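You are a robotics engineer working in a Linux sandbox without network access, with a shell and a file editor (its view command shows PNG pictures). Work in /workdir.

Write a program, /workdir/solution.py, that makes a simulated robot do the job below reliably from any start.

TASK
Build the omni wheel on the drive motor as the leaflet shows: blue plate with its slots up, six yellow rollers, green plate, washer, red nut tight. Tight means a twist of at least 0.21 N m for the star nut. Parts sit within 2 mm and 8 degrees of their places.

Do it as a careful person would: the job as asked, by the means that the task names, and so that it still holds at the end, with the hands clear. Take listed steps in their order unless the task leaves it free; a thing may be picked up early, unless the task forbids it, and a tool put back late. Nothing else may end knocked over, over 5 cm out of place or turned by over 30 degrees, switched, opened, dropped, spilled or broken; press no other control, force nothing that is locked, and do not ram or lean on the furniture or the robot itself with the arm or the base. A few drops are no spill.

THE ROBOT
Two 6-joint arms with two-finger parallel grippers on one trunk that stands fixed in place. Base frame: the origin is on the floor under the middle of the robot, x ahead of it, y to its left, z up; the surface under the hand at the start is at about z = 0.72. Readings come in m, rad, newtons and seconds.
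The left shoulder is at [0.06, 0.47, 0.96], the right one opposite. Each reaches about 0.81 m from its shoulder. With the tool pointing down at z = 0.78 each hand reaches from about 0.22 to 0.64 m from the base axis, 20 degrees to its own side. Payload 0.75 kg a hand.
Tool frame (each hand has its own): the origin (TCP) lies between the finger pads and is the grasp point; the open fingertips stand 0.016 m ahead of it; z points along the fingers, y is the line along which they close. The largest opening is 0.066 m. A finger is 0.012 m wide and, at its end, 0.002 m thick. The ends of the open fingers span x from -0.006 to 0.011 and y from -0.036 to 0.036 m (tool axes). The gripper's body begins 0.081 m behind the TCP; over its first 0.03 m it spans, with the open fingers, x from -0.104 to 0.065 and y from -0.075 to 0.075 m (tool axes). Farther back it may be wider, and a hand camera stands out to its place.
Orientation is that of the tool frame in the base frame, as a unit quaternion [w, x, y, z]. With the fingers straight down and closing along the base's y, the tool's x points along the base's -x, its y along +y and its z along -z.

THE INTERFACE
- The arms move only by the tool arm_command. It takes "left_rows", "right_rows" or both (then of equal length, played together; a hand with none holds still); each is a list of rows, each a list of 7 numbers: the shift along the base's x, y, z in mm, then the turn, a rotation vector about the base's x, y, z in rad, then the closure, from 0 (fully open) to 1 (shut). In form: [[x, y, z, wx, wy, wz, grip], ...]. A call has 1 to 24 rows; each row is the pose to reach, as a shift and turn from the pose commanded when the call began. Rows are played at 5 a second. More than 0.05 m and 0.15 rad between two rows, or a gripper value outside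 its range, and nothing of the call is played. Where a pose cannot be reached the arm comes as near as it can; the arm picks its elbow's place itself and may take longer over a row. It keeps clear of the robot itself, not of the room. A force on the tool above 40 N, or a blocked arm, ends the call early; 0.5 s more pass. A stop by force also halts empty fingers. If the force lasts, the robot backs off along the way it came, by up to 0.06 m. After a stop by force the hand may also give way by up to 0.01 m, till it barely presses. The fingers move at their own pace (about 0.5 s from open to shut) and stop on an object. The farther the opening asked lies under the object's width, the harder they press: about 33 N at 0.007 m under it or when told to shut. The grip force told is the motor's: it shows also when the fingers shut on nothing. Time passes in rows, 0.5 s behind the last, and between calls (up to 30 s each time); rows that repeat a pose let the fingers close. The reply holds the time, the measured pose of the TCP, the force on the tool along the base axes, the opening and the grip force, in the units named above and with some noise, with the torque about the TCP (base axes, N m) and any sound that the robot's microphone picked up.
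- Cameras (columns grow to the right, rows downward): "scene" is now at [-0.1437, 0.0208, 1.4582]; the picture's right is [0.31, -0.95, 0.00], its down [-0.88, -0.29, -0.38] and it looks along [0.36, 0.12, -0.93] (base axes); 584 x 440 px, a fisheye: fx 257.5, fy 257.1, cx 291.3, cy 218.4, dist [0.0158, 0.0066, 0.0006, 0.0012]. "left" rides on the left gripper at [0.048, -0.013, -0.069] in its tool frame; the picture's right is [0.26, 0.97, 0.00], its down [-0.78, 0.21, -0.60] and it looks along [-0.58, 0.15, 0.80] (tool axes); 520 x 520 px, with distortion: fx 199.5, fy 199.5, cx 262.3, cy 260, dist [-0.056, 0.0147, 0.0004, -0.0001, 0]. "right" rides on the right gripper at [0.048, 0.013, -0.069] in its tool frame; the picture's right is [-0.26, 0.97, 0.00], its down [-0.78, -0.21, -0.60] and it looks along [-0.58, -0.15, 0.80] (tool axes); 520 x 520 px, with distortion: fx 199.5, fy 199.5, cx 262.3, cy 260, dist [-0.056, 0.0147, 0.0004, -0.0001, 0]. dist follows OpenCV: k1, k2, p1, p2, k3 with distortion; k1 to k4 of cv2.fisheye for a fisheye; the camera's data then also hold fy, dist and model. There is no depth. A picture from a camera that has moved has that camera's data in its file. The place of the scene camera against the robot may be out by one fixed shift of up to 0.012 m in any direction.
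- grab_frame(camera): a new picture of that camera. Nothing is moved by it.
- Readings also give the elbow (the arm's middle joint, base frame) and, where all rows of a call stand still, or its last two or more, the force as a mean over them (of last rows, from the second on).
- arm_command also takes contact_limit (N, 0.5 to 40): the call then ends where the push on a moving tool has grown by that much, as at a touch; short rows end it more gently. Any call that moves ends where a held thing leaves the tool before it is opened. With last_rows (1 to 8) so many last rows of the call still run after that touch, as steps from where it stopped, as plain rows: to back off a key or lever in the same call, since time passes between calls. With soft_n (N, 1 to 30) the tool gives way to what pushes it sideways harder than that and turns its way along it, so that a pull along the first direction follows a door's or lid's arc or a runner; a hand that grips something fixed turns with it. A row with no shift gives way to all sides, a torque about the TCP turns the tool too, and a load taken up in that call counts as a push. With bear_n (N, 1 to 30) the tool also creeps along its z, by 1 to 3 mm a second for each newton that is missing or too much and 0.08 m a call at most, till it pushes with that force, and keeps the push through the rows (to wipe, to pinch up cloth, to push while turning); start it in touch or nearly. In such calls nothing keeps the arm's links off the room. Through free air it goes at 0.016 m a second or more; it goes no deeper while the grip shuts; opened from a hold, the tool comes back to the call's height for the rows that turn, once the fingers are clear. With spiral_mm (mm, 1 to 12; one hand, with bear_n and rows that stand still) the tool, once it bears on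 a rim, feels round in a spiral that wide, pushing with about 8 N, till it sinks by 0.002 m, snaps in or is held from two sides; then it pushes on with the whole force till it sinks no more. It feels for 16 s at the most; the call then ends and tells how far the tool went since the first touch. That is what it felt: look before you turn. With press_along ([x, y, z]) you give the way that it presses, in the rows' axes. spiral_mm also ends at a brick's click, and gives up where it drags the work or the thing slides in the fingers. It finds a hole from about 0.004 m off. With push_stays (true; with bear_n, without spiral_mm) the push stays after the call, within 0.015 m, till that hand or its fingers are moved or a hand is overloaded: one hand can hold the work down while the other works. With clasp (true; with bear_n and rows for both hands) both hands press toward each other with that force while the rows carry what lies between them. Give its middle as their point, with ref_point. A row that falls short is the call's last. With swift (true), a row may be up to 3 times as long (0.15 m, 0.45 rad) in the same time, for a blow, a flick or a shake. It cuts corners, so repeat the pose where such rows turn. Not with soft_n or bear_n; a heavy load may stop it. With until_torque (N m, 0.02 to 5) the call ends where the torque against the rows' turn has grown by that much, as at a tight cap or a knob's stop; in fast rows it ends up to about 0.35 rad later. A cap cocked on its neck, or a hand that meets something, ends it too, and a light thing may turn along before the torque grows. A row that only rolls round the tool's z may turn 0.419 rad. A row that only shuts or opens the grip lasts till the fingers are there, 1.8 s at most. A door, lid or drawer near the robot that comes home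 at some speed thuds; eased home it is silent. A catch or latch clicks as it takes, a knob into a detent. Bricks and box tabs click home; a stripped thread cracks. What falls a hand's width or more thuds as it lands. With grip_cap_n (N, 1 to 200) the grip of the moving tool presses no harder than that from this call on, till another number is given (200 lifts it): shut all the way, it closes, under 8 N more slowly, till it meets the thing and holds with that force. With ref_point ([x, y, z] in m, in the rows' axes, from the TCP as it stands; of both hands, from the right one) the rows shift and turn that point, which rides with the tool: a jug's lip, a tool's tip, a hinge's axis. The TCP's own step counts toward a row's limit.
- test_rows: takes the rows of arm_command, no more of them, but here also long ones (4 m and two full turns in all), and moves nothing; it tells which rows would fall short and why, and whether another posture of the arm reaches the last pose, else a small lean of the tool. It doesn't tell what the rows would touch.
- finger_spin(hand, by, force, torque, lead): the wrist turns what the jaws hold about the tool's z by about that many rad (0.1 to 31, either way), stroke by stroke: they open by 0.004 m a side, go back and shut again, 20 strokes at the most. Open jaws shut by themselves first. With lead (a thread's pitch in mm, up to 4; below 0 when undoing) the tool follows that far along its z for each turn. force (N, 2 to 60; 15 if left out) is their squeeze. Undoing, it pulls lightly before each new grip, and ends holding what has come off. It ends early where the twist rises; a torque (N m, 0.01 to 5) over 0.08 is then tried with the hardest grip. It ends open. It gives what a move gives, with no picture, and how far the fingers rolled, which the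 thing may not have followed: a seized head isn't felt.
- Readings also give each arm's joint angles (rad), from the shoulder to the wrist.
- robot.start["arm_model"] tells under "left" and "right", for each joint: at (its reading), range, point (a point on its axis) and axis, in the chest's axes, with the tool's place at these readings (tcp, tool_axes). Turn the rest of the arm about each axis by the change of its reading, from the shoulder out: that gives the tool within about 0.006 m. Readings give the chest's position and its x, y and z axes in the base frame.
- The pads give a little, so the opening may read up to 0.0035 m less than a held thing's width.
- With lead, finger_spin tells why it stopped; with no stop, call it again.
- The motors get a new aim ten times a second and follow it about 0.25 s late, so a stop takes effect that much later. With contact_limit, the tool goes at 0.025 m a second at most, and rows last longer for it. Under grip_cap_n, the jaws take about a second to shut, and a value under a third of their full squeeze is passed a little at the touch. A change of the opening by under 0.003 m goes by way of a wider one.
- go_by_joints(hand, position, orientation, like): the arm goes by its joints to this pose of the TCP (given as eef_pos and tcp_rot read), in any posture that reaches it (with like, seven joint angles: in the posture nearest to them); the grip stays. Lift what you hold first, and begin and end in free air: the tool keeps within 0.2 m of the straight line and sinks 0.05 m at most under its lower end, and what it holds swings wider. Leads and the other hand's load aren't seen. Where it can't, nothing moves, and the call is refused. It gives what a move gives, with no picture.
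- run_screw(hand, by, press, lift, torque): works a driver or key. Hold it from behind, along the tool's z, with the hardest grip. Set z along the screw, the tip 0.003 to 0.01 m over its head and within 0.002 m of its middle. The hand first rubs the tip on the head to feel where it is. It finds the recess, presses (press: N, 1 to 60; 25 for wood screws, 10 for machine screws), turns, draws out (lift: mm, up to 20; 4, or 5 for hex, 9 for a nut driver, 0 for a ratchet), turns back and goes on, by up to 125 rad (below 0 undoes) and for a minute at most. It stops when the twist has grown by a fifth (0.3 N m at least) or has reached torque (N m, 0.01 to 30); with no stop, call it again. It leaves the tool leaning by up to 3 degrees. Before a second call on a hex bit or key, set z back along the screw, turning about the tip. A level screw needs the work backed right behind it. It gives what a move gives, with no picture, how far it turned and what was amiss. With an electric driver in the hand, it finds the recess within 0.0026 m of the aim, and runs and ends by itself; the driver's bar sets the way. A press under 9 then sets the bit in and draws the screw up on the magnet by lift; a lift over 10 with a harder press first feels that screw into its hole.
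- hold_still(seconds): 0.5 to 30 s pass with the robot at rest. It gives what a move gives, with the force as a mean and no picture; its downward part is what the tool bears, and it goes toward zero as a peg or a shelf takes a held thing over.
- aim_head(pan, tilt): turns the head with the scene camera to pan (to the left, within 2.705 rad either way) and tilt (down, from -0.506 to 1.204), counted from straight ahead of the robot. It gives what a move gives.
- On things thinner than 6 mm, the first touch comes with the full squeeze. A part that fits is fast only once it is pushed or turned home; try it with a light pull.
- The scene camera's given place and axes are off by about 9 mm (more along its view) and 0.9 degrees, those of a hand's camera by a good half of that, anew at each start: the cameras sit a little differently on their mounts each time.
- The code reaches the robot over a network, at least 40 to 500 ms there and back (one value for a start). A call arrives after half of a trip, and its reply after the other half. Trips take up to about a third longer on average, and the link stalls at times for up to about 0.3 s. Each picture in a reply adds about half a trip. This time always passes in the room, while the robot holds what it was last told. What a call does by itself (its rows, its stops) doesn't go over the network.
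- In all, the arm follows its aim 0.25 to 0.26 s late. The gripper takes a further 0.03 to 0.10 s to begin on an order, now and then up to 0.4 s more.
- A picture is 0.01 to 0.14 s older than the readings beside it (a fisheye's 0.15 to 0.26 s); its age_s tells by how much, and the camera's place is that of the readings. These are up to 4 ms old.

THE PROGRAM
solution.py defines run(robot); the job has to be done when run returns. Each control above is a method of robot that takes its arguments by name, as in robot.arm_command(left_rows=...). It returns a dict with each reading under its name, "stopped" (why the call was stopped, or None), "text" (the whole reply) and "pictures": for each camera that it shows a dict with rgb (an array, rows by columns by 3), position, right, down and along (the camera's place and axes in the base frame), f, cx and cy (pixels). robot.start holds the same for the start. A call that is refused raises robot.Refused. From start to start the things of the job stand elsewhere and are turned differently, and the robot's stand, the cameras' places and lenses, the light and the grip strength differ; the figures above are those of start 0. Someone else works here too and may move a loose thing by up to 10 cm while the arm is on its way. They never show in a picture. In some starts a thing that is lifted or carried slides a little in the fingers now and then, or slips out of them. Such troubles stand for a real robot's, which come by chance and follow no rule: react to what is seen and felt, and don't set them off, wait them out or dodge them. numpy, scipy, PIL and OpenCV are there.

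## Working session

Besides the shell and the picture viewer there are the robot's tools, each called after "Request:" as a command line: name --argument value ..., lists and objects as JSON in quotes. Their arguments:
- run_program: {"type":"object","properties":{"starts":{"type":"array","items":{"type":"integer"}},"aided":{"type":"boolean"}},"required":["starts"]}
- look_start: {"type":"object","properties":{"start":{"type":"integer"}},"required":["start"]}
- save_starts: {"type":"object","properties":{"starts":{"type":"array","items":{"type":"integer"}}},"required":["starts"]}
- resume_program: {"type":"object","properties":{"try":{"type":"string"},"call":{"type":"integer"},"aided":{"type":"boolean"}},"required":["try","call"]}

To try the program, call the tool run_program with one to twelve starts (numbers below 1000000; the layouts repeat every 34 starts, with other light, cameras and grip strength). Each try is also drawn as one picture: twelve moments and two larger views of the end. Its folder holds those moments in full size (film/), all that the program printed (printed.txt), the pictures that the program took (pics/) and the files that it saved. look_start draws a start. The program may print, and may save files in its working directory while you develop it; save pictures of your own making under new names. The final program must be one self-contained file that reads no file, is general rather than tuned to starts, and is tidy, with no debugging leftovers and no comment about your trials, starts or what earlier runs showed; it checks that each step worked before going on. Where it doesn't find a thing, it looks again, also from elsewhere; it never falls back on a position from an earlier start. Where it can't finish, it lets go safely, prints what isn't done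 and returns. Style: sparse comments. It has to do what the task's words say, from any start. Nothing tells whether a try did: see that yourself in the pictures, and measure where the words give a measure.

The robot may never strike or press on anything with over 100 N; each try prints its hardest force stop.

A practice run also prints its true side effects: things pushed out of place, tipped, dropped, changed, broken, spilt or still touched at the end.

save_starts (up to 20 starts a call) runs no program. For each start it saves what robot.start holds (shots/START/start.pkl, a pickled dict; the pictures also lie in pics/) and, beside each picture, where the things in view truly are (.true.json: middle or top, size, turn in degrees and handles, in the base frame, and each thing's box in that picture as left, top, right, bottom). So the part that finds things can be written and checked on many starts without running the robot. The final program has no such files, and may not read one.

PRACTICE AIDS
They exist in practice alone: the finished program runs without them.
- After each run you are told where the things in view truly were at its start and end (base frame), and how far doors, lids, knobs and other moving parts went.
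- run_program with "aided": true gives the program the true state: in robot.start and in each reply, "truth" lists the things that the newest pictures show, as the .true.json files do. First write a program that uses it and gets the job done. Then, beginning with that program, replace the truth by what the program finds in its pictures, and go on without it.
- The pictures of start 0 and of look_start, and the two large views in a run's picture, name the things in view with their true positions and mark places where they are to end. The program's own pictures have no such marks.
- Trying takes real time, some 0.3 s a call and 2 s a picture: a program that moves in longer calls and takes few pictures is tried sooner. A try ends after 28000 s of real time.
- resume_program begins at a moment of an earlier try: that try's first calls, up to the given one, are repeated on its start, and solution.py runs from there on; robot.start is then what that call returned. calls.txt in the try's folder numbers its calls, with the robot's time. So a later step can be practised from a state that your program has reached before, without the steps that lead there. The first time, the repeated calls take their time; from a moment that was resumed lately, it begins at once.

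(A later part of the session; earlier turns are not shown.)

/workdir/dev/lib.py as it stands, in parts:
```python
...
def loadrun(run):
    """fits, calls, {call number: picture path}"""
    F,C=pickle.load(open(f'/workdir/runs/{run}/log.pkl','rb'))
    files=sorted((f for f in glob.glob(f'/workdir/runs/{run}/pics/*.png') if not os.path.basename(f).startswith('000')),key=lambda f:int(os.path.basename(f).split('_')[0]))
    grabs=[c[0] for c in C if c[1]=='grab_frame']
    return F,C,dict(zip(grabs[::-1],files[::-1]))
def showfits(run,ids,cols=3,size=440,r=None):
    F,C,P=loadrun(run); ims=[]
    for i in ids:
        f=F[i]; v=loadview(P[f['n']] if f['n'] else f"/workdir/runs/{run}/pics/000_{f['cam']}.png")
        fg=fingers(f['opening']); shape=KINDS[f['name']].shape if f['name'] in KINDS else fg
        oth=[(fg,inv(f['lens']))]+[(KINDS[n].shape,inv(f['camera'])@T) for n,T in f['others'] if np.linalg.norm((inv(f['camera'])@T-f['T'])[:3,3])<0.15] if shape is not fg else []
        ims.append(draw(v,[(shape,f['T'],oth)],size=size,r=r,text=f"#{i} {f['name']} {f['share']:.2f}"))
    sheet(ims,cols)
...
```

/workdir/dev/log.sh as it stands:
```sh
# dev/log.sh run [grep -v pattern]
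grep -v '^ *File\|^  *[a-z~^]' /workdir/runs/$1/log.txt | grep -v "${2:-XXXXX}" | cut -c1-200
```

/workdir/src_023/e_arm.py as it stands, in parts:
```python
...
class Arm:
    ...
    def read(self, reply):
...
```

```bash
cd /workdir && sh dev/log.sh 023_start35 "fit#\|checkpoint\|pinch\|shadow" | cut -c1-190 | awk '$1>=20 && $1<=100' | head -110; cat dev/xl.py | head -90
```

```text
  20    91   follow r err [-0.1, -0.5, -0.9, -0.2, -0.0, -0.2] half [2.6, 10.5, 5.3, 1.9, 1.6, 4.3] bend 1.01
  21    91 spotted green plate@[608.8, -198.4, 729.5] yaw -17.9 tilt 0.8 | err [-2.2, 8.6, 1.5] yaw 1.1 tilt 0
  21    91 spotted roller@[624.7, -67.8, 728.8] yaw 25.8 tilt 0.0 | err [-0.3, 9.2, -1.2] yaw 0.8 tilt 0
  21    91 spotted roller@[557.6, 33.4, 731.5] yaw -11.7 tilt 0.1 | err [-3.4, 9.4, -1.5] yaw -16.7 tilt 30
  22   100   follow r err [1.0, 2.3, 1.6, 0.4, -0.4, 0.5] half [2.6, 10.4, 5.3, 2.1, 1.6, 4.6] bend 2.03
  24   106   follow l err [3.1, 2.6, -2.7, -0.0, 0.0, 0.5] half [4.3, 6.3, 5.3, 1.8, 1.9, 4.1] bend 1.48
  27   116   follow l err [0.1, 0.6, 0.4, -0.1, -0.2, 0.2] half [6.4, 4.2, 4.2, 1.1, 2.2, 3.7] bend 2.03
  28   120   follow r err [-0.5, 0.5, -7.7, -0.5, 0.9, 0.2] half [3.2, 9.5, 5.6, 3.4, 2.1, 5.7] bend 1.16
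  29   120 spotted roller@[624.9, -66.9, 728.8] yaw 25.9 tilt 0.1 | err [-0.1, 10.1, -1.2] yaw 0.9 tilt 0
  29   120 plan right roller@[557.7, 33.4, 732.4] yaw -56.7 tilt 4.5 | err [-3.3, 9.4, -0.6] yaw -61.7 tilt 30 25 aside
  31   156   follow r err [1.0, -0.8, 4.5, 0.0, 0.1, -0.3] half [2.9, 5.0, 3.5, 3.4, 2.8, 5.5] bend 0.64
  32   156 seen roller@[557.9, 31.5, 734.4] yaw -17.7 tilt 15.1 | err [-3.1, 7.5, 1.4] yaw -22.7 tilt 30
  33   162   follow r err [1.9, 1.1, 5.4, 0.5, -0.5, -0.1] half [3.2, 5.5, 3.6, 3.3, 2.9, 5.6] bend 0.66
  34   163   slide [-2.0, -1.2, -11.5] extra [0.3, -0.3, -0.2] err [0.8, -0.1, -0.8] | q-pred [-0.1, 3.0, -2.0, 3.3, -3.2, -3.7] pred [0, 13, 15, 21, -26, -24]
  35   163 seen roller@[557.7, 32.5, 732.9] yaw -21.1 tilt 15.3 | err [-3.3, 8.5, -0.1] yaw -26.1 tilt 30
  35   163 gate [-1.0, 0.8, -0.9, -1.2, 0.7, -3.5]
  36   166   follow r err [0.5, -4.4, -7.8, -0.4, 0.6, -0.3] half [3.1, 5.7, 3.4, 3.3, 2.9, 5.6] bend 0.67
  37   168   slide [-0.4, 4.5, 2.0] extra [-1.0, -1.5, 0.1] err [0.2, 0.5, 3.1] | q-pred [1.0, 1.6, -10.1, -9.2, 7.9, 9.1] pred [6, 0, -8, -4, 0, 4]
  38   168 seen roller@[557.8, 32.3, 733.2] yaw -22.6 tilt 15.7 | err [-3.2, 8.3, 0.2] yaw -27.6 tilt 30
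  38   168 gate [-0.0, -0.9, -2.8, 0.8, -0.7, -1.1]
  39   170   slide [0.3, -0.6, -11.5] extra [0.0, 0.9, -3.4] err [-0.5, 0.5, 0.4] | q-pred [0.2, 0.3, -1.7, -0.9, 2.4, 4.7] pred [0, 23, -5, 10, -18, -9]
  40   172   slide [0.9, -0.2, -6.2] extra [4.3, -4.2, 0.2] err [2.8, 0.0, 3.4] | q-pred [-2.6, -2.7, -2.0, 2.8, -4.7, -2.2] pred [-3, 18, -15, 15, 0, -23]
  41   173   slide [-2.8, -0.0, -3.4] extra [-1.9, 2.9, 3.9] err [3.6, 0.5, 3.7] | q-pred [-2.4, 0.2, -9.5, -2.6, -1.1, -1.5] pred [3, 0, 11, -1, -7, 5]
  42   174   slide [-3.6, -0.5, -3.7] extra [0.7, 0.9, 3.0] err [3.5, -1.0, 1.0] | q-pred [-3.9, 2.7, -5.9, -0.0, -4.4, 5.8] pred [4, -4, 19, 0, -11, 0]
  43   177   follow r err [-3.2, -0.1, -6.0, -0.8, 0.4, 0.3] half [4.2, 6.9, 6.8, 2.2, 2.3, 3.4] bend 0.69
  44   178   slide [3.3, 0.3, 0.2] extra [2.0, -4.2, -2.9] err [-2.2, 1.6, 1.3] | q-pred [3.6, -3.7, 3.1, -0.1, 1.7, 1.8] pred [-5, 8, -13, 13, 0, -20]
  45   178 seen roller@[557.9, 32.4, 733.2] yaw -23.9 tilt 16.7 | err [-3.1, 8.4, 0.2] yaw -28.9 tilt 30
  45   178 gate [2.3, -1.6, -1.1, 0.4, -1.2, -1.9]
  46   181   follow r err [-0.8, -1.0, -5.4, -0.3, 0.4, 0.3] half [4.7, 6.3, 7.4, 2.2, 2.4, 3.4] bend 0.72
  47   182   slide [0.9, 1.0, -0.5] extra [-1.9, -1.4, -0.7] err [0.3, -0.0, 1.9] | q-pred [-0.3, -0.4, 0.8, 3.4, -4.6, 1.2] pred [1, 0, 0, 0, -6, 0]
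  48   182 seen roller@[558.3, 33.1, 731.4] yaw -35.3 tilt 17.2 | err [-2.7, 10.1, -0.6] yaw -38.3 tilt 30
  48   182 gate [0.1, 0.1, -3.8, -0.3, -0.6, -11.4]
  49   186   follow r err [3.2, -3.9, -1.3, 0.1, -0.1, -0.2] half [4.8, 6.3, 7.4, 2.2, 2.4, 3.4] bend 0.74
  50   187   slide [-3.2, 3.9, -4.8] extra [0.3, -0.2, 0.0] err [4.1, -3.7, 5.2] | q-pred [-6.9, -11.6, 7.5, -7.6, -0.0, -1.3] pred [8, 13, -10, -12, -2, 21]
  50   187 trouble the arm is held up
  53   191   follow r err [-4.3, -1.4, -15.2, -1.2, 0.9, 0.0] half [5.4, 6.2, 7.4, 2.1, 2.3, 3.4] bend 0.74
  53   191 plan right roller@[558.3, 33.1, 731.4] yaw -35.3 tilt 17.2 | err [-2.7, 10.1, -0.6] yaw -38.3 tilt 30 25 aside
  54   218   follow r err [-2.9, 1.6, -0.5, -0.1, 0.0, 0.1] half [5.4, 6.2, 7.4, 2.1, 2.3, 3.4] bend 0.67
  55   218 seen roller@[558.3, 33.5, 731.4] yaw -33.3 tilt 16.6 | err [-2.7, 10.5, -0.6] yaw -36.3 tilt 30
  56   223   follow r err [-0.1, 1.6, 1.0, 0.0, 0.2, 0.2] half [5.9, 6.2, 7.5, 2.0, 2.3, 3.3] bend 0.64
  57   224   slide [0.1, -1.6, -7.0] extra [0.3, 0.6, 0.4] err [2.2, 2.8, 7.8] | q-pred [0.3, -6.8, -6.6, 5.2, -0.6, -1.2] pred [-2, 12, 0, 6, -8, -13]
  57   224 trouble the arm is held up
  60   228   follow r err [-3.0, -2.3, -13.0, -0.4, 0.7, -0.1] half [5.9, 6.2, 7.4, 2.0, 2.3, 3.3] bend 0.65
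  60   228 plan right roller@[558.3, 33.5, 731.4] yaw -33.3 tilt 16.6 | err [-2.7, 10.5, -0.6] yaw -36.3 tilt 30 25 aside
  61   258   follow r err [-2.9, -0.2, -10.0, -0.2, 0.5, 0.0] half [5.9, 6.2, 7.4, 2.0, 2.3, 3.3] bend 0.66
  62   258 seen roller@[558.4, 33.4, 731.9] yaw -31.4 tilt 16.5 | err [-3.6, 9.4, -0.1] yaw -35.4 tilt 28
  63   263   follow r err [-2.0, -2.5, -6.7, -0.6, 0.9, 0.0] half [5.6, 8.5, 7.3, 2.0, 2.7, 3.3] bend 0.66
  64   263 seen roller@[558.4, 33.2, 732.4] yaw -29.4 tilt 16.3 | err [-3.6, 9.2, 0.4] yaw -33.4 tilt 28
  65   268   follow r err [0.1, 0.1, -2.1, -0.1, -0.0, -0.2] half [5.3, 8.9, 7.3, 1.9, 2.8, 3.5] bend 0.67
  66   268 seen roller@[558.5, 33.0, 732.3] yaw -27.0 tilt 16.1 | err [-3.5, 9.0, 0.3] yaw -31.0 tilt 28
  67   272   follow r err [1.8, 0.1, 8.3, 0.7, -0.5, -0.2] half [5.5, 9.0, 7.3, 1.9, 2.9, 3.5] bend 0.68
  68   274   slide [-1.9, -0.2, -14.5] extra [1.6, -1.0, -0.2] err [0.8, -0.6, 0.2] | q-pred [-0.5, -0.7, 0.3, 3.3, 1.9, -2.9] pred [0, 26, 0, 26, -21, -30]
  69   274 seen roller@[558.3, 32.9, 732.4] yaw -26.1 tilt 14.8 | err [-3.7, 8.9, 0.4] yaw -30.1 tilt 28
  69   274 gate [-1.0, 0.4, -0.4, -0.7, 1.8, 0.9]
  70   277   follow r err [-0.1, 1.0, 0.5, 0.1, -0.3, -0.2] half [5.3, 13.8, 7.4, 1.8, 3.0, 3.5] bend 0.64
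  71   278   slide [-0.0, -1.0, -6.6] extra [0.2, 0.2, -0.1] err [0.0, -0.5, -1.1] | q-pred [-0.4, 1.4, 0.2, -0.5, -0.3, -2.3] pred [-1, 11, 0, 10, -8, -13]
  72   278 seen roller@[558.3, 32.6, 732.8] yaw -25.5 tilt 14.0 | err [-3.7, 8.6, 0.8] yaw -29.5 tilt 28
  72   278 gate [-0.0, 0.2, 1.4, 0.1, 1.2, 0.6]
  73   281   slide [0.3, 0.4, -7.3] extra [0.0, -0.1, -0.6] err [0.5, 0.1, -1.3] | q-pred [-0.4, 6.2, -8.9, -3.1, 4.2, 2.5] pred [0, 18, -12, 6, -6, -6]
  74   282   slide [-0.1, 0.3, -4.5] extra [0.7, 0.2, -0.7] err [1.4, -0.4, 2.2] | q-pred [-1.4, -4.2, 4.0, 6.2, -4.9, -5.5] pred [0, 12, -9, 1, -1, -1]
  75   283   slide [-1.4, 0.4, -2.2] extra [-5.0, 4.6, 5.5] err [2.4, -0.6, 1.8] | q-pred [-2.9, 0.2, -6.2, -2.7, 3.0, 0.4] pred [4, 0, 7, -7, -11, 10]
  76   284   slide [-2.4, 0.6, -1.8] extra [0.9, 0.6, 3.1] err [2.4, -0.7, 1.8] | q-pred [-3.0, -0.9, -2.7, 1.9, -0.8, -3.5] pred [3, 0, 5, -2, -2, 5]
  77   287   follow r err [0.3, 1.7, 3.2, 0.0, -0.3, -0.0] half [6.8, 14.0, 8.9, 1.8, 0.9, 4.2] bend 0.61
  78   289   slide [-0.4, -1.7, -9.2] extra [0.5, 0.7, 0.6] err [-0.7, 0.8, -2.2] | q-pred [1.0, 4.7, -2.0, 5.3, -1.6, -5.8] pred [-1, 15, 0, 8, -10, -12]
  79   289 seen roller@[558.2, 32.4, 733.1] yaw -25.0 tilt 13.4 | err [-3.8, 8.4, 1.1] yaw -29.0 tilt 28
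  79   289 gate [0.5, -0.9, 2.5, 0.3, 0.7, 0.4]
  80   291   slide [0.8, -0.6, -6.2] extra [0.0, 0.4, -0.4] err [0.3, -0.9, -1.1] | q-pred [-1.9, 1.8, -0.2, 3.4, 1.1, -1.0] pred [-1, 16, -11, 0, -2, -6]
  81   293   slide [0.1, 1.2, -4.7] extra [0.7, -0.7, -0.6] err [0.9, -1.6, 2.0] | q-pred [-1.0, -9.9, 15.7, 6.1, -7.6, -5.9] pred [0, 16, -17, 0, 0, 0]
  82   294   slide [-0.9, 1.6, -2.0] extra [-5.3, 6.8, 0.6] err [2.8, -1.6, 0.9] | q-pred [-4.4, -0.8, 2.0, 7.3, -6.5, -13.5] pred [5, 6, -8, -16, -2, 25]
  83   295   slide [-2.8, 1.6, -0.9] extra [1.2, 1.0, 4.9] err [2.5, 0.4, 1.2] | q-pred [-1.0, 3.8, -10.3, -5.0, -0.9, 7.3] pred [5, 0, 0, -10, 3, 14]
  84   298   follow r err [-1.0, -0.6, -0.6, -0.1, 0.2, 0.1] half [8.0, 14.1, 9.1, 2.3, 2.2, 5.9] bend 0.60
  85   299   slide [1.0, 0.6, -5.4] extra [0.0, -0.1, 0.0] err [0.7, 0.0, 0.2] | q-pred [-0.9, 0.6, -0.3, 4.3, -2.8, -3.1] pred [0, 18, -18, 0, 0, -1]
  86   299 seen roller@[558.2, 32.3, 733.2] yaw -24.4 tilt 12.7 | err [-3.8, 8.3, 1.2] yaw -28.4 tilt 28
  86   299 gate [-0.8, -0.1, -0.1, 0.3, 0.4, 0.6]
  87   302   slide [-0.5, 0.2, -8.8] extra [0.7, -0.5, 0.1] err [0.4, -0.7, -0.6] | q-pred [-0.4, 1.7, -1.8, -0.9, 1.7, 2.3] pred [0, 19, -9, 6, -8, -9]
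  88   303   slide [0.0, 1.0, -5.2] extra [0.6, -0.8, -0.5] err [2.4, -0.3, 1.4] | q-pred [-1.4, 2.2, -7.0, 0.5, -0.9, 1.4] pred [0, 16, -14, 2, -2, -3]
  89   304   slide [-2.4, 0.3, -1.4] extra [2.1, -1.6, 6.2] err [2.5, -0.2, 1.4] | q-pred [-0.0, 0.3, -5.7, -1.5, 0.0, 2.2] pred [0, 0, 5, 2, 0, -3]
  90   305   slide [-2.5, 0.2, -1.4] extra [2.3, -0.4, 2.8] err [2.5, -0.8, 1.0] | q-pred [-0.4, -3.6, 5.0, 7.9, -8.6, -6.4] pred [0, 0, 5, 0, 0, 0]
  91   308   follow r err [0.9, 1.0, -1.6, -0.2, 0.3, 0.1] half [8.0, 14.0, 9.8, 2.6, 3.0, 6.0] bend 0.55
  92   309   slide [-0.9, -0.9, -4.3] extra [-0.4, -0.5, -0.5] err [2.6, 1.9, 4.7] | q-pred [-0.2, -0.5, -8.5, 3.8, -4.6, -1.7] pred [0, 0, 16, 14, -14, -17]
  93   309 seen roller@[558.2, 32.4, 733.3] yaw -23.8 tilt 12.1 | err [-3.8, 8.4, 1.3] yaw -27.8 tilt 28
  93   309 gate [-2.6, -1.7, -4.6, -0.3, 0.9, 0.5]
  93   309 trouble the arm doesn't come to its aim
  95   313   follow r err [-1.5, -0.9, -5.1, -0.2, 0.3, -0.0] half [8.0, 14.0, 9.8, 2.6, 2.8, 6.0] bend 0.58
  95   313 plan left roller@[558.2, 32.4, 733.3] yaw -23.8 tilt 12.1 | err [-3.8, 8.4, 1.3] yaw -27.8 tilt 28 25 aside
  98   351   follow r err [-0.9, 0.1, 1.2, 0.1, -0.7, 0.3] half [8.0, 14.0, 9.8, 2.6, 2.8, 6.0] bend 2.04
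 100   359   follow l err [-2.0, -4.1, 6.0, -0.4, -0.5, -0.2] half [5.8, 3.8, 4.2, 1.2, 2.4, 4.0] bend 0.59
import pickle,time,io,base64,zlib,traceback,os
np.set_printoptions(precision=4,suppress=True,linewidth=200)
_LOG=[]; _FITS=[]; _CALLS=[]; _REC=[None]
_NAMES={'blue plate':'slotted plate','roller':'wheel roller','green plate':'cover plate','washer':'thick washer','nut':'star nut'}
_MID={'blue plate':-4.0,'roller':0,'green plate':8,'washer':2.5,'nut':12.5}
def mmdeg(g): return np.round(g*[1e3,1e3,1e3,1/DEG,1/DEG,1/DEG],1).tolist()
def _show(x):
    if isinstance(x,Thing):
        T=x.place(); p=apply(T,[0,0,_MID.get(x.kind.name,0)*MM]); s=f"{x.kind.name}@{np.round(p*1e3,1).tolist()} yaw {heading(T[:3,0])/DEG:.1f} tilt {(np.arcsin(abs(T[2,0])) if x.kind is ROLLER else np.arccos(min(T[2,2],1)))/DEG:.1f}"
        tr=[t for t in (_REC[0].truth or []) if t['name']==_NAMES.get(x.kind.name)]
        if tr:
            t=min(tr,key=lambda t:np.linalg.norm(t['centre']-p)); s+=f" | err {np.round((p-t['centre'])*1e3,1).tolist()} yaw {wrap(heading(T[:3,0])-t['yaw']*DEG,x.kind.period or 1e-9)/DEG:.1f} tilt {t['tilt']}"
        return s
    return str(x)
class _P(pickle.Pickler):
    def persistent_id(s,o):
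        if o is _REC[0]: return 'robot'
        return s.names.get(id(o))
class _U(pickle.Unpickler):
    def persistent_load(s,n): return _REC[0] if n=='robot' else _named()[n]
def _named():
    d={k:v for k,v in globals().items() if isinstance(v,(Kind,Shape,Grip)) or (isinstance(v,type) and v.__module__==Job.__module__)}
    for k,v in list(d.items()):
        if isinstance(v,Kind): d.update({f'{k}.{i}':g for i,g in enumerate(v.grips)})
    return d
def _flush():
    open('log.txt','w').write('\n'.join(_LOG)+'\n'); pickle.dump((_FITS,_CALLS),open('log.pkl','wb'))
def L(*a):
    r=_REC[0]
    if a[0]=='fit':
        _,view,thing,fit,d,blur=a; name=thing.kind.name if thing else 'fingers'
        _FITS.append(dict(n=r.pic,cam=view.arm.name,name=name,T=fit.T,share=fit.share,count=fit.count,odd=fit.odd,blur=blur,d=d,opening=view.arm.opening,lens=r.job.gauge.lens[view.arm.name],camera=r.job.gauge.camera(view.arm),
            others=[(t.kind.name,t.place()) for t in r.job.gauge.things if t is not thing]))
        _LOG.append(f"{r.n:4d}      fit#{len(_FITS)-1} {name} pic {r.pic} share {fit.share:.2f} n {fit.count:.0f} odd {fit.odd:.0f} blur {blur:.1f} d {mmdeg(d)}")
    elif a[0]=='slide':
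        _,arm,before,pred,step,extra,err=a; f=lambda v,k=1:np.round(v*1e3,k).tolist()
        _LOG.append(f"{r.n:4d} {r.clock:5.0f}   slide {f(step)} extra {f(extra)} err {f(err)} | q-pred {f(arm.q-before-pred)} pred {[int(x) for x in f(pred,0)]}")
    elif a[0]=='follow':
        _,arm,q=a; _LOG.append(f"{r.n:4d} {r.clock:5.0f}   follow {arm.name[0]} err {mmdeg(gap(arm.true.fk(q),arm.tool()))} half {np.round(arm.play[6:]*1e3,1).tolist()} bend {arm.q[2]-arm.chain.crook:.2f}")
    elif a[0]=='checkpoint':
        b=io.BytesIO(); p=_P(b); p.names={id(v):k for k,v in _named().items()}
        for arm in a[1].arms: arm.reply={k:v for k,v in arm.reply.items() if k not in('pictures','truth')}
        v=a[1].head_view; v.maps={}; v.rgb=v.rgb.astype(np.uint8); p.dump(a[1:]); v.rgb=v.rgb.astype(np.float32); open(f'ck{r.n}.pkl','wb').write(b.getvalue()); _LOG.append(f'{r.n:4d} {r.clock:5.0f} checkpoint'); _flush()
    else: _LOG.append(f'{r.n:4d} {r.clock:5.0f} '+' '.join(map(_show,a))); r.troubles+=a[0]=='trouble' and 'anew' not in str(a[1])
class Recorder:
    def __init__(s,robot,n=0): s._r=robot; s.start=robot.start; s.Refused=robot.Refused; s.n=n; s.pic=0; s.clock=robot.start.get('clock',0); s.truth=None; s.troubles=0
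    def __getattr__(s,name):
        f=getattr(s._r,name)
        def call(**k):
            if s.clock>_CAP[0] or s.troubles>_CAP[1]: raise _Stop('cap')
            s.n+=1; r=f(**k); s.clock=r.get('clock',s.clock)
            if name=='grab_frame':
                s.pic=s.n
                if r.get('truth'): s.truth=r['truth']['things'] if isinstance(r['truth'],dict) else r['truth']
            _CALLS.append((s.n,name,k,{a:b for a,b in r.items() if a!='pictures'}))
            if r.get('stopped'): L('STOPPED',r['stopped'])
            if 'sound' in r and r['sound']: L('SOUND',r['sound'])
            return r
        return call
def run(robot):
    t0=time.time(); r=_REC[0]=Recorder(robot,_RESUME[0] if _RESUME else 0)
    try:
        if _RESUME:
            state=_U(io.BytesIO(zlib.decompress(base64.b64decode(_RESUME[1])))).load(); r.job=state[0]; r.job.head_view.rgb=r.job.head_view.rgb.astype(np.float32); resume(*state)
        else:
            r.job=Job(r); main(r.job)
    except BaseException:
        L(traceback.format_exc()); print(traceback.format_exc().splitlines()[-1][-100:])
    _flush(); print('real',round(time.time()-t0),'sim',round(r.clock),'calls',r.n,'troubles',r.troubles)
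def main(job):
    job.build(); job.persist(job.withdraw); print('tight',job.tight)
def resume(job):
    job.assemble(); job.persist(job.withdraw); print('tight',job.tight)
class _Stop(BaseException): pass
_CAP=[2600,14]
```

```bash
cd /workdir && ls runs/023_start35/pics | head -40; ls runs/023_start35/film; cat shots/1/pics/000_scene.true.json | python3 -c "
import json,sys
for t in json.load(sys.stdin)['things']: print(t['name'],t.get('centre'),t.get('yaw'),t.get('size'))"
```

```text
000_left.json
000_left.png
000_right.json
000_right.png
000_scene.json
000_scene.png
007_scene.json
007_scene.png
010_left.json
010_left.png
013_left.json
013_left.png
016_left.json
016_left.png
020_right.json
020_right.png
023_right.json
023_right.png
026_right.json
026_right.png
029_right.json
029_right.png
035_left.json
035_left.png
040_right.json
040_right.png
044_right.json
044_right.png
048_right.json
048_right.png
051_right.json
051_right.png
059_right.json
059_right.png
063_right.json
063_right.png
071_right.json
071_right.png
079_right.json
079_right.png
00_0s.png
01_15s.png
02_64s.png
03_100s.png
04_162s.png
05_218s.png
06_303s.png
07_379s.png
08_520s.png
09_634s.png
10_848s.png
11_976s.png
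slotted plate [0.479, -0.117, 0.742] -75.0 [0.082, 0.085, 0.01]
wheel roller [0.561, 0.024, 0.733] -175.0 [0.031, 0.021, 0.021]
wheel roller [0.434, 0.333, 0.73] 33.0 [0.031, 0.021, 0.021]
wheel roller [0.625, -0.077, 0.73] -155.0 [0.031, 0.021, 0.021]
wheel roller [0.391, 0.048, 0.73] 55.0 [0.031, 0.021, 0.021]
wheel roller [0.323, 0.166, 0.73] -111.0 [0.031, 0.021, 0.021]
wheel roller [0.393, -0.07, 0.73] -128.0 [0.031, 0.021, 0.021]
cover plate [0.611, -0.207, 0.728] -79.0 [0.082, 0.085, 0.016]
thick washer [0.487, -0.202, 0.741] -85.0 [0.026, 0.025, 0.005]
star nut [0.388, -0.199, 0.732] 152.0 [0.033, 0.028, 0.025]
roller holder [0.405, 0.2, 0.726] -90.0 [0.156, 0.088, 0.012]
wheel leaflet [0.588, 0.308, 0.853] -93.0 [0.42, 0.193, 0.265]
plate holder [0.482, -0.147, 0.731] -85.0 [0.156, 0.096, 0.022]
```

```bash
cd /workdir && cat > tmp/s.py <<'E'
exec(open('/workdir/dev/lib.py').read())
F,C,P=loadrun('023_start35')
ids=[i for i,f in enumerate(F) if f['name']=='roller' and np.linalg.norm((f['camera']@f['T'])[:2,3]-[0.56,0.03])<0.02]
seen={}
for i in ids: seen[F[i]['n']]=i
ids=list(seen.values()); print(len(ids),list(seen))
showfits('023_start35',[ids[k] for k in (0,1,2,3,8,14,20,30,len(ids)-1)],3,420,r=90)
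E
python3 tmp/s.py
```

```text
55 [21, 29, 32, 35, 38, 45, 48, 55, 62, 64, 66, 69, 72, 79, 86, 93, 101, 103, 105, 108, 114, 117, 122, 125, 134, 136, 138, 141, 144, 151, 158, 160, 162, 165, 174, 176, 179, 186, 193, 202, 204, 207, 210, 213, 222, 225, 232, 246, 248, 258, 260, 262, 265, 275, 277]
```

View /workdir/tmp/a.png

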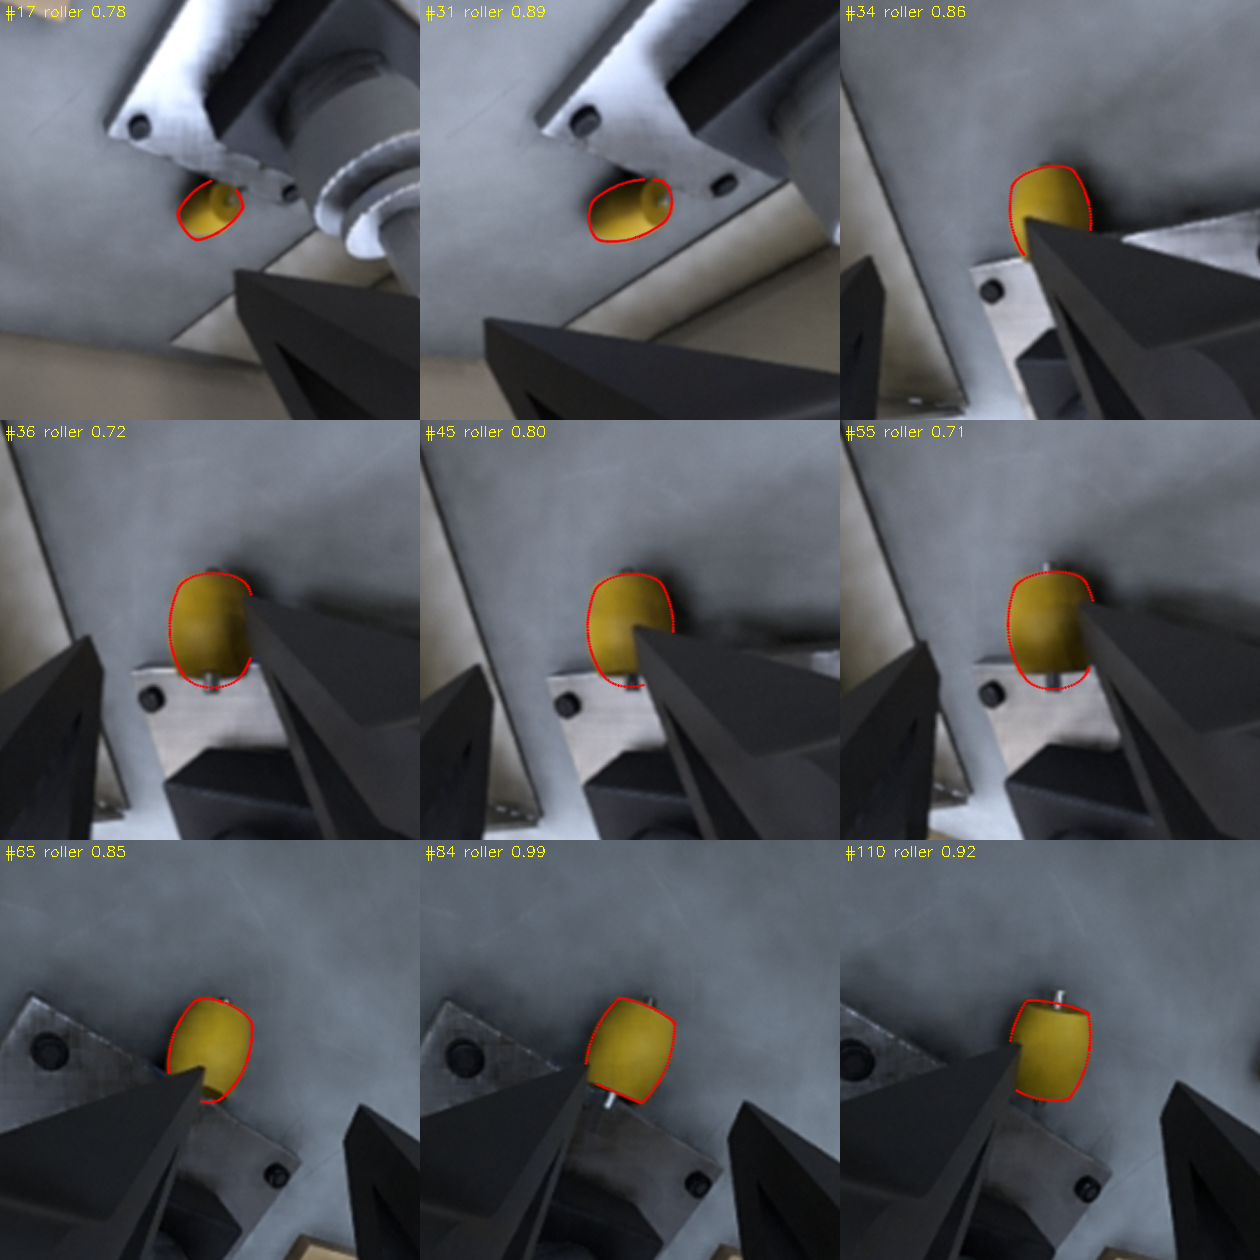

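```bash
cd /workdir && for s in 34 38 40 43 49 52 55 57 62 65; do echo "== $s"; grep -h "trouble\|STOPPED\|SOUND" runs/023_start$s/log.txt | cut -c1-150; tail -1 runs/023_start$s/log.txt | cut -c1-30; done
```

```text
== 34
  71   184 trouble the grip on the roller failed
 277   523 trouble the roller has to be gripped anew
 416   740 STOPPED stopped in row 8 (left hand): the torque grew by the amount asked; the commanded pose is now the measured one
 440   772 STOPPED stopped in row 10 (left hand): the torque grew by the amount asked; the commanded pose is now the measured one
 466   807 STOPPED stopped in row 9 (left hand): the torque grew by the amount asked; the commanded pose is now the measured one
 498   858 STOPPED stopped in row 21 (left hand): the torque grew by the amount asked; the commanded pose is now the measured one
 603  1066 STOPPED stopped in row 8 (left hand): the torque grew by the amount asked; the commanded pose is now the measured one
 618  1087   follow l err [-0.
== 38
 114   244 trouble the grip on the roller failed
 374   681 STOPPED stopped in row 20 (right hand): the torque grew by the amount asked; the commanded pose is now the measured one
 397   714 STOPPED stopped in row 4 (right hand): the torque grew by the amount asked; the commanded pose is now the measured one
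 478   892 STOPPED stopped in row 21 (right hand): the torque grew by the amount asked; the commanded pose is now the measured one
 525   988   follow r err [-0.
== 40
 401   810 STOPPED stopped in row 17 (left hand): the torque grew by the amount asked; the commanded pose is now the measured one
 490  1013 STOPPED stopped in row 6 (left hand): the torque grew by the amount asked; the commanded pose is now the measured one
 503  1032   follow l err [0.6
== 43
 313   650 trouble the green plate has to be gripped anew
 437   890 STOPPED stopped in row 7 (left hand): the torque grew by the amount asked; the commanded pose is now the measured one
 562  1192   follow l err [0.2
== 49
 109   277 trouble the arm is held up
 150   354 trouble the grip on the roller failed
 347   713 trouble the roller has to be gripped anew
 611  1274 trouble the nut can't be made out
 628  1313 trouble the nut can't be made out
 643  1344 STOPPED stopped in row 15 (right hand): the held thing left the tool; the commanded pose is now the measured one
 647  1350 trouble the nut can't be made out
 652  1362 trouble the nut is no longer where it was
 669  1401 STOPPED stopped in row 15 (right hand): the held thing left the tool; the commanded pose is now the measured one
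 673  1407 trouble the nut can't be made out
 699  1458   follow r err [-1.
== 52
 390   904 STOPPED stopped in row 4 (left hand): the torque grew by the amount asked; the commanded pose is now the measured one
 424   964 STOPPED stopped in row 4 (left hand): the torque grew by the amount asked; the commanded pose is now the measured one
 428   968 trouble the nut can't be made out
 513  1201 STOPPED stopped in row 20 (left hand): the held thing left the tool; the commanded pose is now the measured one
 516  1207 STOPPED stopped in row 8 (left hand): the force on the tool passed its limit at 40 N (the readings are from after the stop); the commanded 
 516  1207 trouble stopped in row 8 (left hand): the force on the tool passed its limit at 40 N (the readings are from after the stop); the commanded 
 537  1251 STOPPED stopped in row 3 (right hand): the torque grew by the amount asked; the commanded pose is now the measured one
 550  1275   follow r err [0.8
== 55
 560  1133 STOPPED stopped in row 21 (right hand): the held thing left the tool; the commanded pose is now the measured one
 564  1138 trouble the nut can't be made out
 577  1166 STOPPED stopped in row 20 (right hand): the held thing left the tool; the commanded pose is now the measured one
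 581  1173 trouble the nut can't be made out
 601  1213 STOPPED stopped in row 4 (right hand): the torque grew by the amount asked; the commanded pose is now the measured one
 612  1231   follow r err [0.3
== 57
 441   915 STOPPED stopped in row 13 (left hand): the torque grew by the amount asked; the commanded pose is now the measured one
 472   976 STOPPED stopped in row 18 (left hand): the torque grew by the amount asked; the commanded pose is now the measured one
 590  1248 trouble the nut can't be made out
 603  1277 STOPPED stopped in row 14 (left hand): the held thing left the tool; the commanded pose is now the measured one
 615  1298   follow l err [0.2
== 62
 221   443 trouble the roller has to be gripped anew
 420   796 STOPPED stopped in row 20 (right hand): the torque grew by the amount asked; the commanded pose is now the measured one
 528  1035 STOPPED stopped in row 21 (right hand): the torque grew by the amount asked; the commanded pose is now the measured one
 567  1103 STOPPED stopped in row 21 (right hand): the held thing left the tool; the commanded pose is now the measured one
 580  1125   follow r err [0.2
== 65
 413   927 STOPPED stopped in row 4 (right hand): the torque grew by the amount asked; the commanded pose is now the measured one
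 453  1007 STOPPED stopped in row 21 (right hand): the torque grew by the amount asked; the commanded pose is now the measured one
 540  1204   follow r err [1.7
```

```bash
cd /workdir && for s in 49 52 55; do echo "== $s"; grep -h "stroke\|trouble\|STOPPED\|firm\|miss" runs/023_start$s/log.txt | grep -v " miss " | cut -c1-140 | tail -28; done
```

```text
== 49
 558  1141 stroke 10 120 -119.8 height 4.18 0.0272 [0.32, -0.17, 0.08] [-5.2, -5.8, 0.3] False False
 564  1155 stroke 11 120 -119.4 height 3.65 0.0273 [0.14, -0.09, 0.04] [-4.9, -6.4, 0.5] False False
 569  1169 stroke 12 120 -120.2 height 3.28 0.027 [0.06, 0.03, 0.09] [-4.8, -6.2, 1.3] False False
 574  1182 stroke 13 119 -119.5 height 2.65 0.027 [0.45, -0.11, 0.08] [-6.4, -6.6, 0.2] False False
 579  1196 stroke 14 120 -120.4 height 2.38 0.0272 [0.4, -0.21, 0.05] [-5.8, -6.0, -0.1] False False
 584  1209 stroke 15 120 -119.7 height 2.02 0.0273 [0.38, -0.21, 0.09] [-5.6, -6.8, -0.3] False False
 590  1224 stroke 16 119 -119.4 height 1.59 0.0272 [0.46, -0.09, 0.05] [-5.8, -6.4, -0.1] False False
 596  1239 stroke 17 120 -120.0 height 1.13 0.0268 [0.36, -0.21, 0.07] [-4.9, -6.2, 0.3] False False
 602  1254 stroke 18 120 -119.9 height 0.7 0.0272 [0.4, -0.2, 0.1] [-5.4, -6.9, -0.3] False False
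 608  1269 stroke 19 119 -119.8 height 0.21 0.0277 [0.02, 0.01, 0.26] [-1.1, -6.3, 0.0] True False
 611  1274 trouble the nut can't be made out
 613  1279 strokes 3.0142508560471954 right 2 -66.88064747434278 132.0
 625  1307 stroke 1 80 -80.7 height -2.05 0.0168 [0.01, -0.07, 0.22] [-14.1, -18.9, 5.3] False False
 628  1313 trouble the nut can't be made out
 630  1318 strokes 4.755695863272869 right 4 -54.86703355336287 132.0
 643  1344 STOPPED stopped in row 15 (right hand): the held thing left the tool; the commanded pose is now the measured one
 643  1344 stroke 1 125 -74.3 height 1.0 0.0001 [-0.05, 0.01, -0.03] [5.3, 4.2, 0.9] True False
 647  1350 trouble the nut can't be made out
 649  1355 strokes 7.082513373812851 right 5 -66.87233831933804 132.0
 652  1362 trouble the nut is no longer where it was
 658  1378 strokes 10.288625931359093 right 3 -42.86140123842892 132.0
 669  1401 STOPPED stopped in row 15 (right hand): the held thing left the tool; the commanded pose is now the measured one
 669  1401 stroke 1 113 -78.4 height 0.76 0.0002 [-0.02, -0.05, -0.02] [5.2, 4.6, 0.6] True False
 673  1407 trouble the nut can't be made out
 675  1411 strokes 11.812018793264674 right 1 -66.84980592986174 72.0
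 687  1436 stroke 1 16 -13.7 height 0.23 0.0297 [-0.03, -0.19, 0.87] [6.1, 5.3, -2.1] True False
 695  1449 firm -4.3 0.92 0.0281 [3.7, 3.3, 0.8]
 695  1449 stroke 2 72 -4.3 height 0.57 0.0281 [0.14, -0.1, 0.92] [3.7, 3.3, 0.8] False True
== 52
 417   950 stroke 6 77 -77.9 height 6.24 0.0269 [-0.12, -0.37, 0.09] [-9.9, 9.1, 1.6] False False
 424   964 STOPPED stopped in row 4 (left hand): the torque grew by the amount asked; the commanded pose is now the measured one
 424   964 stroke 7 118 -5.1 height 6.0 0.0271 [0.0, -0.16, -0.13] [-4.5, 5.6, -0.3] True False
 428   968 trouble the nut can't be made out
 430   973 strokes 4.03689363262187 left 6 -109.02624825393472 132.0
 442   998 stroke 1 113 -112.8 height 6.59 0.0272 [-0.16, -0.37, 0.12] [-10.3, 7.5, -0.5] False False
 447  1012 stroke 2 119 -119.3 height 5.28 0.0273 [-0.1, -0.4, 0.12] [-8.3, 5.8, 0.8] False False
 452  1027 stroke 3 119 -119.4 height 4.82 0.0271 [-0.07, -0.38, 0.11] [-7.7, 6.9, 1.0] False False
 457  1041 stroke 4 120 -119.5 height 4.26 0.0273 [-0.15, -0.4, 0.12] [-9.1, 6.6, -0.6] False False
 462  1055 stroke 5 120 -119.2 height 3.96 0.0271 [0.03, -0.29, 0.11] [-6.3, 4.5, -0.1] False False
 467  1070 stroke 6 120 -120.2 height 3.64 0.0272 [-0.04, -0.38, 0.15] [-8.0, 6.5, 0.3] False False
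 472  1084 stroke 7 120 -119.6 height 2.91 0.0272 [-0.11, -0.4, 0.09] [-8.8, 8.1, 0.6] False False
 477  1098 stroke 8 120 -119.7 height 2.6 0.0271 [-0.1, -0.42, 0.14] [-8.2, 6.3, 0.2] False False
 482  1113 stroke 9 120 -120.0 height 2.38 0.0272 [-0.16, -0.37, 0.13] [-9.0, 8.8, 0.4] False False
 487  1128 stroke 10 120 -119.5 height 1.91 0.0273 [-0.15, -0.38, 0.13] [-9.5, 8.5, 0.2] False False
 492  1142 stroke 11 120 -119.7 height 1.56 0.027 [-0.08, -0.29, 0.1] [-9.7, 5.9, 0.2] False False
 497  1156 stroke 12 120 -119.5 height 1.23 0.027 [0.05, -0.33, 0.08] [-8.9, 4.7, 0.2] False False
 502  1171 stroke 13 120 -120.1 height 0.73 0.0269 [-0.19, -0.4, 0.12] [-9.3, 8.5, 1.6] False False
 507  1186 stroke 14 120 -119.5 height 0.47 0.0272 [-0.1, -0.35, 0.26] [-10.0, 8.0, -0.7] False False
 513  1201 STOPPED stopped in row 20 (left hand): the held thing left the tool; the commanded pose is now the measured one
 513  1201 stroke 15 120 -118.5 height -0.32 0.0 [0.04, -0.03, -0.14] [6.6, -5.6, 1.5] True False
 516  1207 STOPPED stopped in row 8 (left hand): the force on the tool passed its limit at 40 N (the readings are from after the stop); the 
 516  1207 trouble stopped in row 8 (left hand): the force on the tool passed its limit at 40 N (the readings are from after the stop); the 
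 519  1212 strokes 4.896635796714502 right 4 15.027100345353173 72.0
 537  1251 STOPPED stopped in row 3 (right hand): the torque grew by the amount asked; the commanded pose is now the measured one
 537  1251 stroke 1 15 -0.4 height -1.43 0.0272 [-0.23, -0.04, -0.26] [3.7, 5.3, 4.1] True False
 546  1264 firm -4.9 0.64 0.0278 [-4.8, -7.8, 0.2]
 546  1264 stroke 2 14 -4.9 height 0.3 0.0278 [-0.16, -0.01, 0.64] [-4.8, -7.8, 0.2] False True
== 55
 480   930 stroke 4 120 -119.9 height 6.17 0.0272 [0.3, -0.16, 0.11] [-5.5, -9.6, 0.0] False False
 485   944 stroke 5 121 -120.5 height 5.67 0.027 [0.3, -0.12, 0.09] [-5.9, -9.2, -0.1] False False
 491   959 stroke 6 120 -119.8 height 5.19 0.0271 [0.33, -0.24, 0.12] [-6.6, -10.0, 1.0] False False
 496   972 stroke 7 120 -119.7 height 4.89 0.0267 [0.39, -0.2, 0.11] [-6.1, -9.4, -0.8] False False
 501   985 stroke 8 121 -120.6 height 4.46 0.027 [0.13, -0.24, 0.1] [-5.3, -9.8, 0.6] False False
 506   998 stroke 9 120 -120.1 height 4.04 0.027 [0.29, -0.14, 0.1] [-7.0, -10.4, 0.9] False False
 511  1011 stroke 10 121 -120.3 height 3.47 0.0271 [0.34, -0.27, 0.16] [-7.2, -9.4, -0.1] False False
 518  1026 stroke 11 121 -120.2 height 3.08 0.0272 [0.25, -0.21, 0.09] [-6.1, -9.8, 0.9] False False
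 523  1039 stroke 12 120 -119.7 height 2.59 0.0272 [0.32, -0.1, 0.11] [-7.4, -9.0, 0.3] False False
 528  1052 stroke 13 121 -120.8 height 2.25 0.0269 [0.35, -0.15, 0.09] [-6.6, -9.1, 0.9] False False
 533  1065 stroke 14 120 -119.9 height 1.8 0.0271 [0.36, -0.1, 0.13] [-7.3, -9.5, 1.0] False False
 538  1078 stroke 15 120 -120.2 height 1.46 0.0271 [0.34, -0.15, 0.11] [-7.5, -10.4, 0.5] False False
 543  1091 stroke 16 120 -120.1 height 1.46 0.027 [0.38, -0.17, 0.13] [-4.3, -9.7, -0.3] False False
 550  1106 stroke 17 120 -120.1 height 0.78 0.027 [0.4, -0.14, 0.14] [-6.6, -8.6, 0.9] False False
 555  1120 stroke 18 121 -120.1 height 0.49 0.0272 [-0.1, -0.14, 0.13] [-5.9, -9.4, 0.9] False False
 560  1133 STOPPED stopped in row 21 (right hand): the held thing left the tool; the commanded pose is now the measured one
 560  1133 stroke 19 120 -107.9 height -0.05 0.0004 [0.0, 0.04, -0.1] [6.2, 7.0, 1.7] True False
 564  1138 trouble the nut can't be made out
 566  1142 strokes 3.322040553737383 right 3 -23.55577431975172 132.0
 577  1166 STOPPED stopped in row 20 (right hand): the held thing left the tool; the commanded pose is now the measured one
 577  1166 stroke 1 116 -107.2 height -0.07 0.0 [0.05, 0.09, -0.11] [6.9, 7.6, 0.0] True False
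 581  1173 trouble the nut can't be made out
 583  1178 strokes 5.075159522750635 right 5 -23.54964236357614 132.0
 595  1202 stroke 1 113 -112.9 height 0.51 0.0264 [0.15, -0.26, 0.41] [1.9, -8.1, -1.4] False False
 601  1213 STOPPED stopped in row 4 (right hand): the torque grew by the amount asked; the commanded pose is now the measured one
 601  1213 stroke 2 114 -3.9 height -0.22 0.0274 [-0.01, -0.26, -0.08] [-2.7, -0.6, -0.7] True False
 608  1221 firm -4.7 0.65 0.0284 [8.0, 6.2, -3.0]
 608  1221 stroke 3 112 -4.7 height -0.17 0.0284 [-0.09, -0.04, 0.65] [8.0, 6.2, -3.0] False True
```

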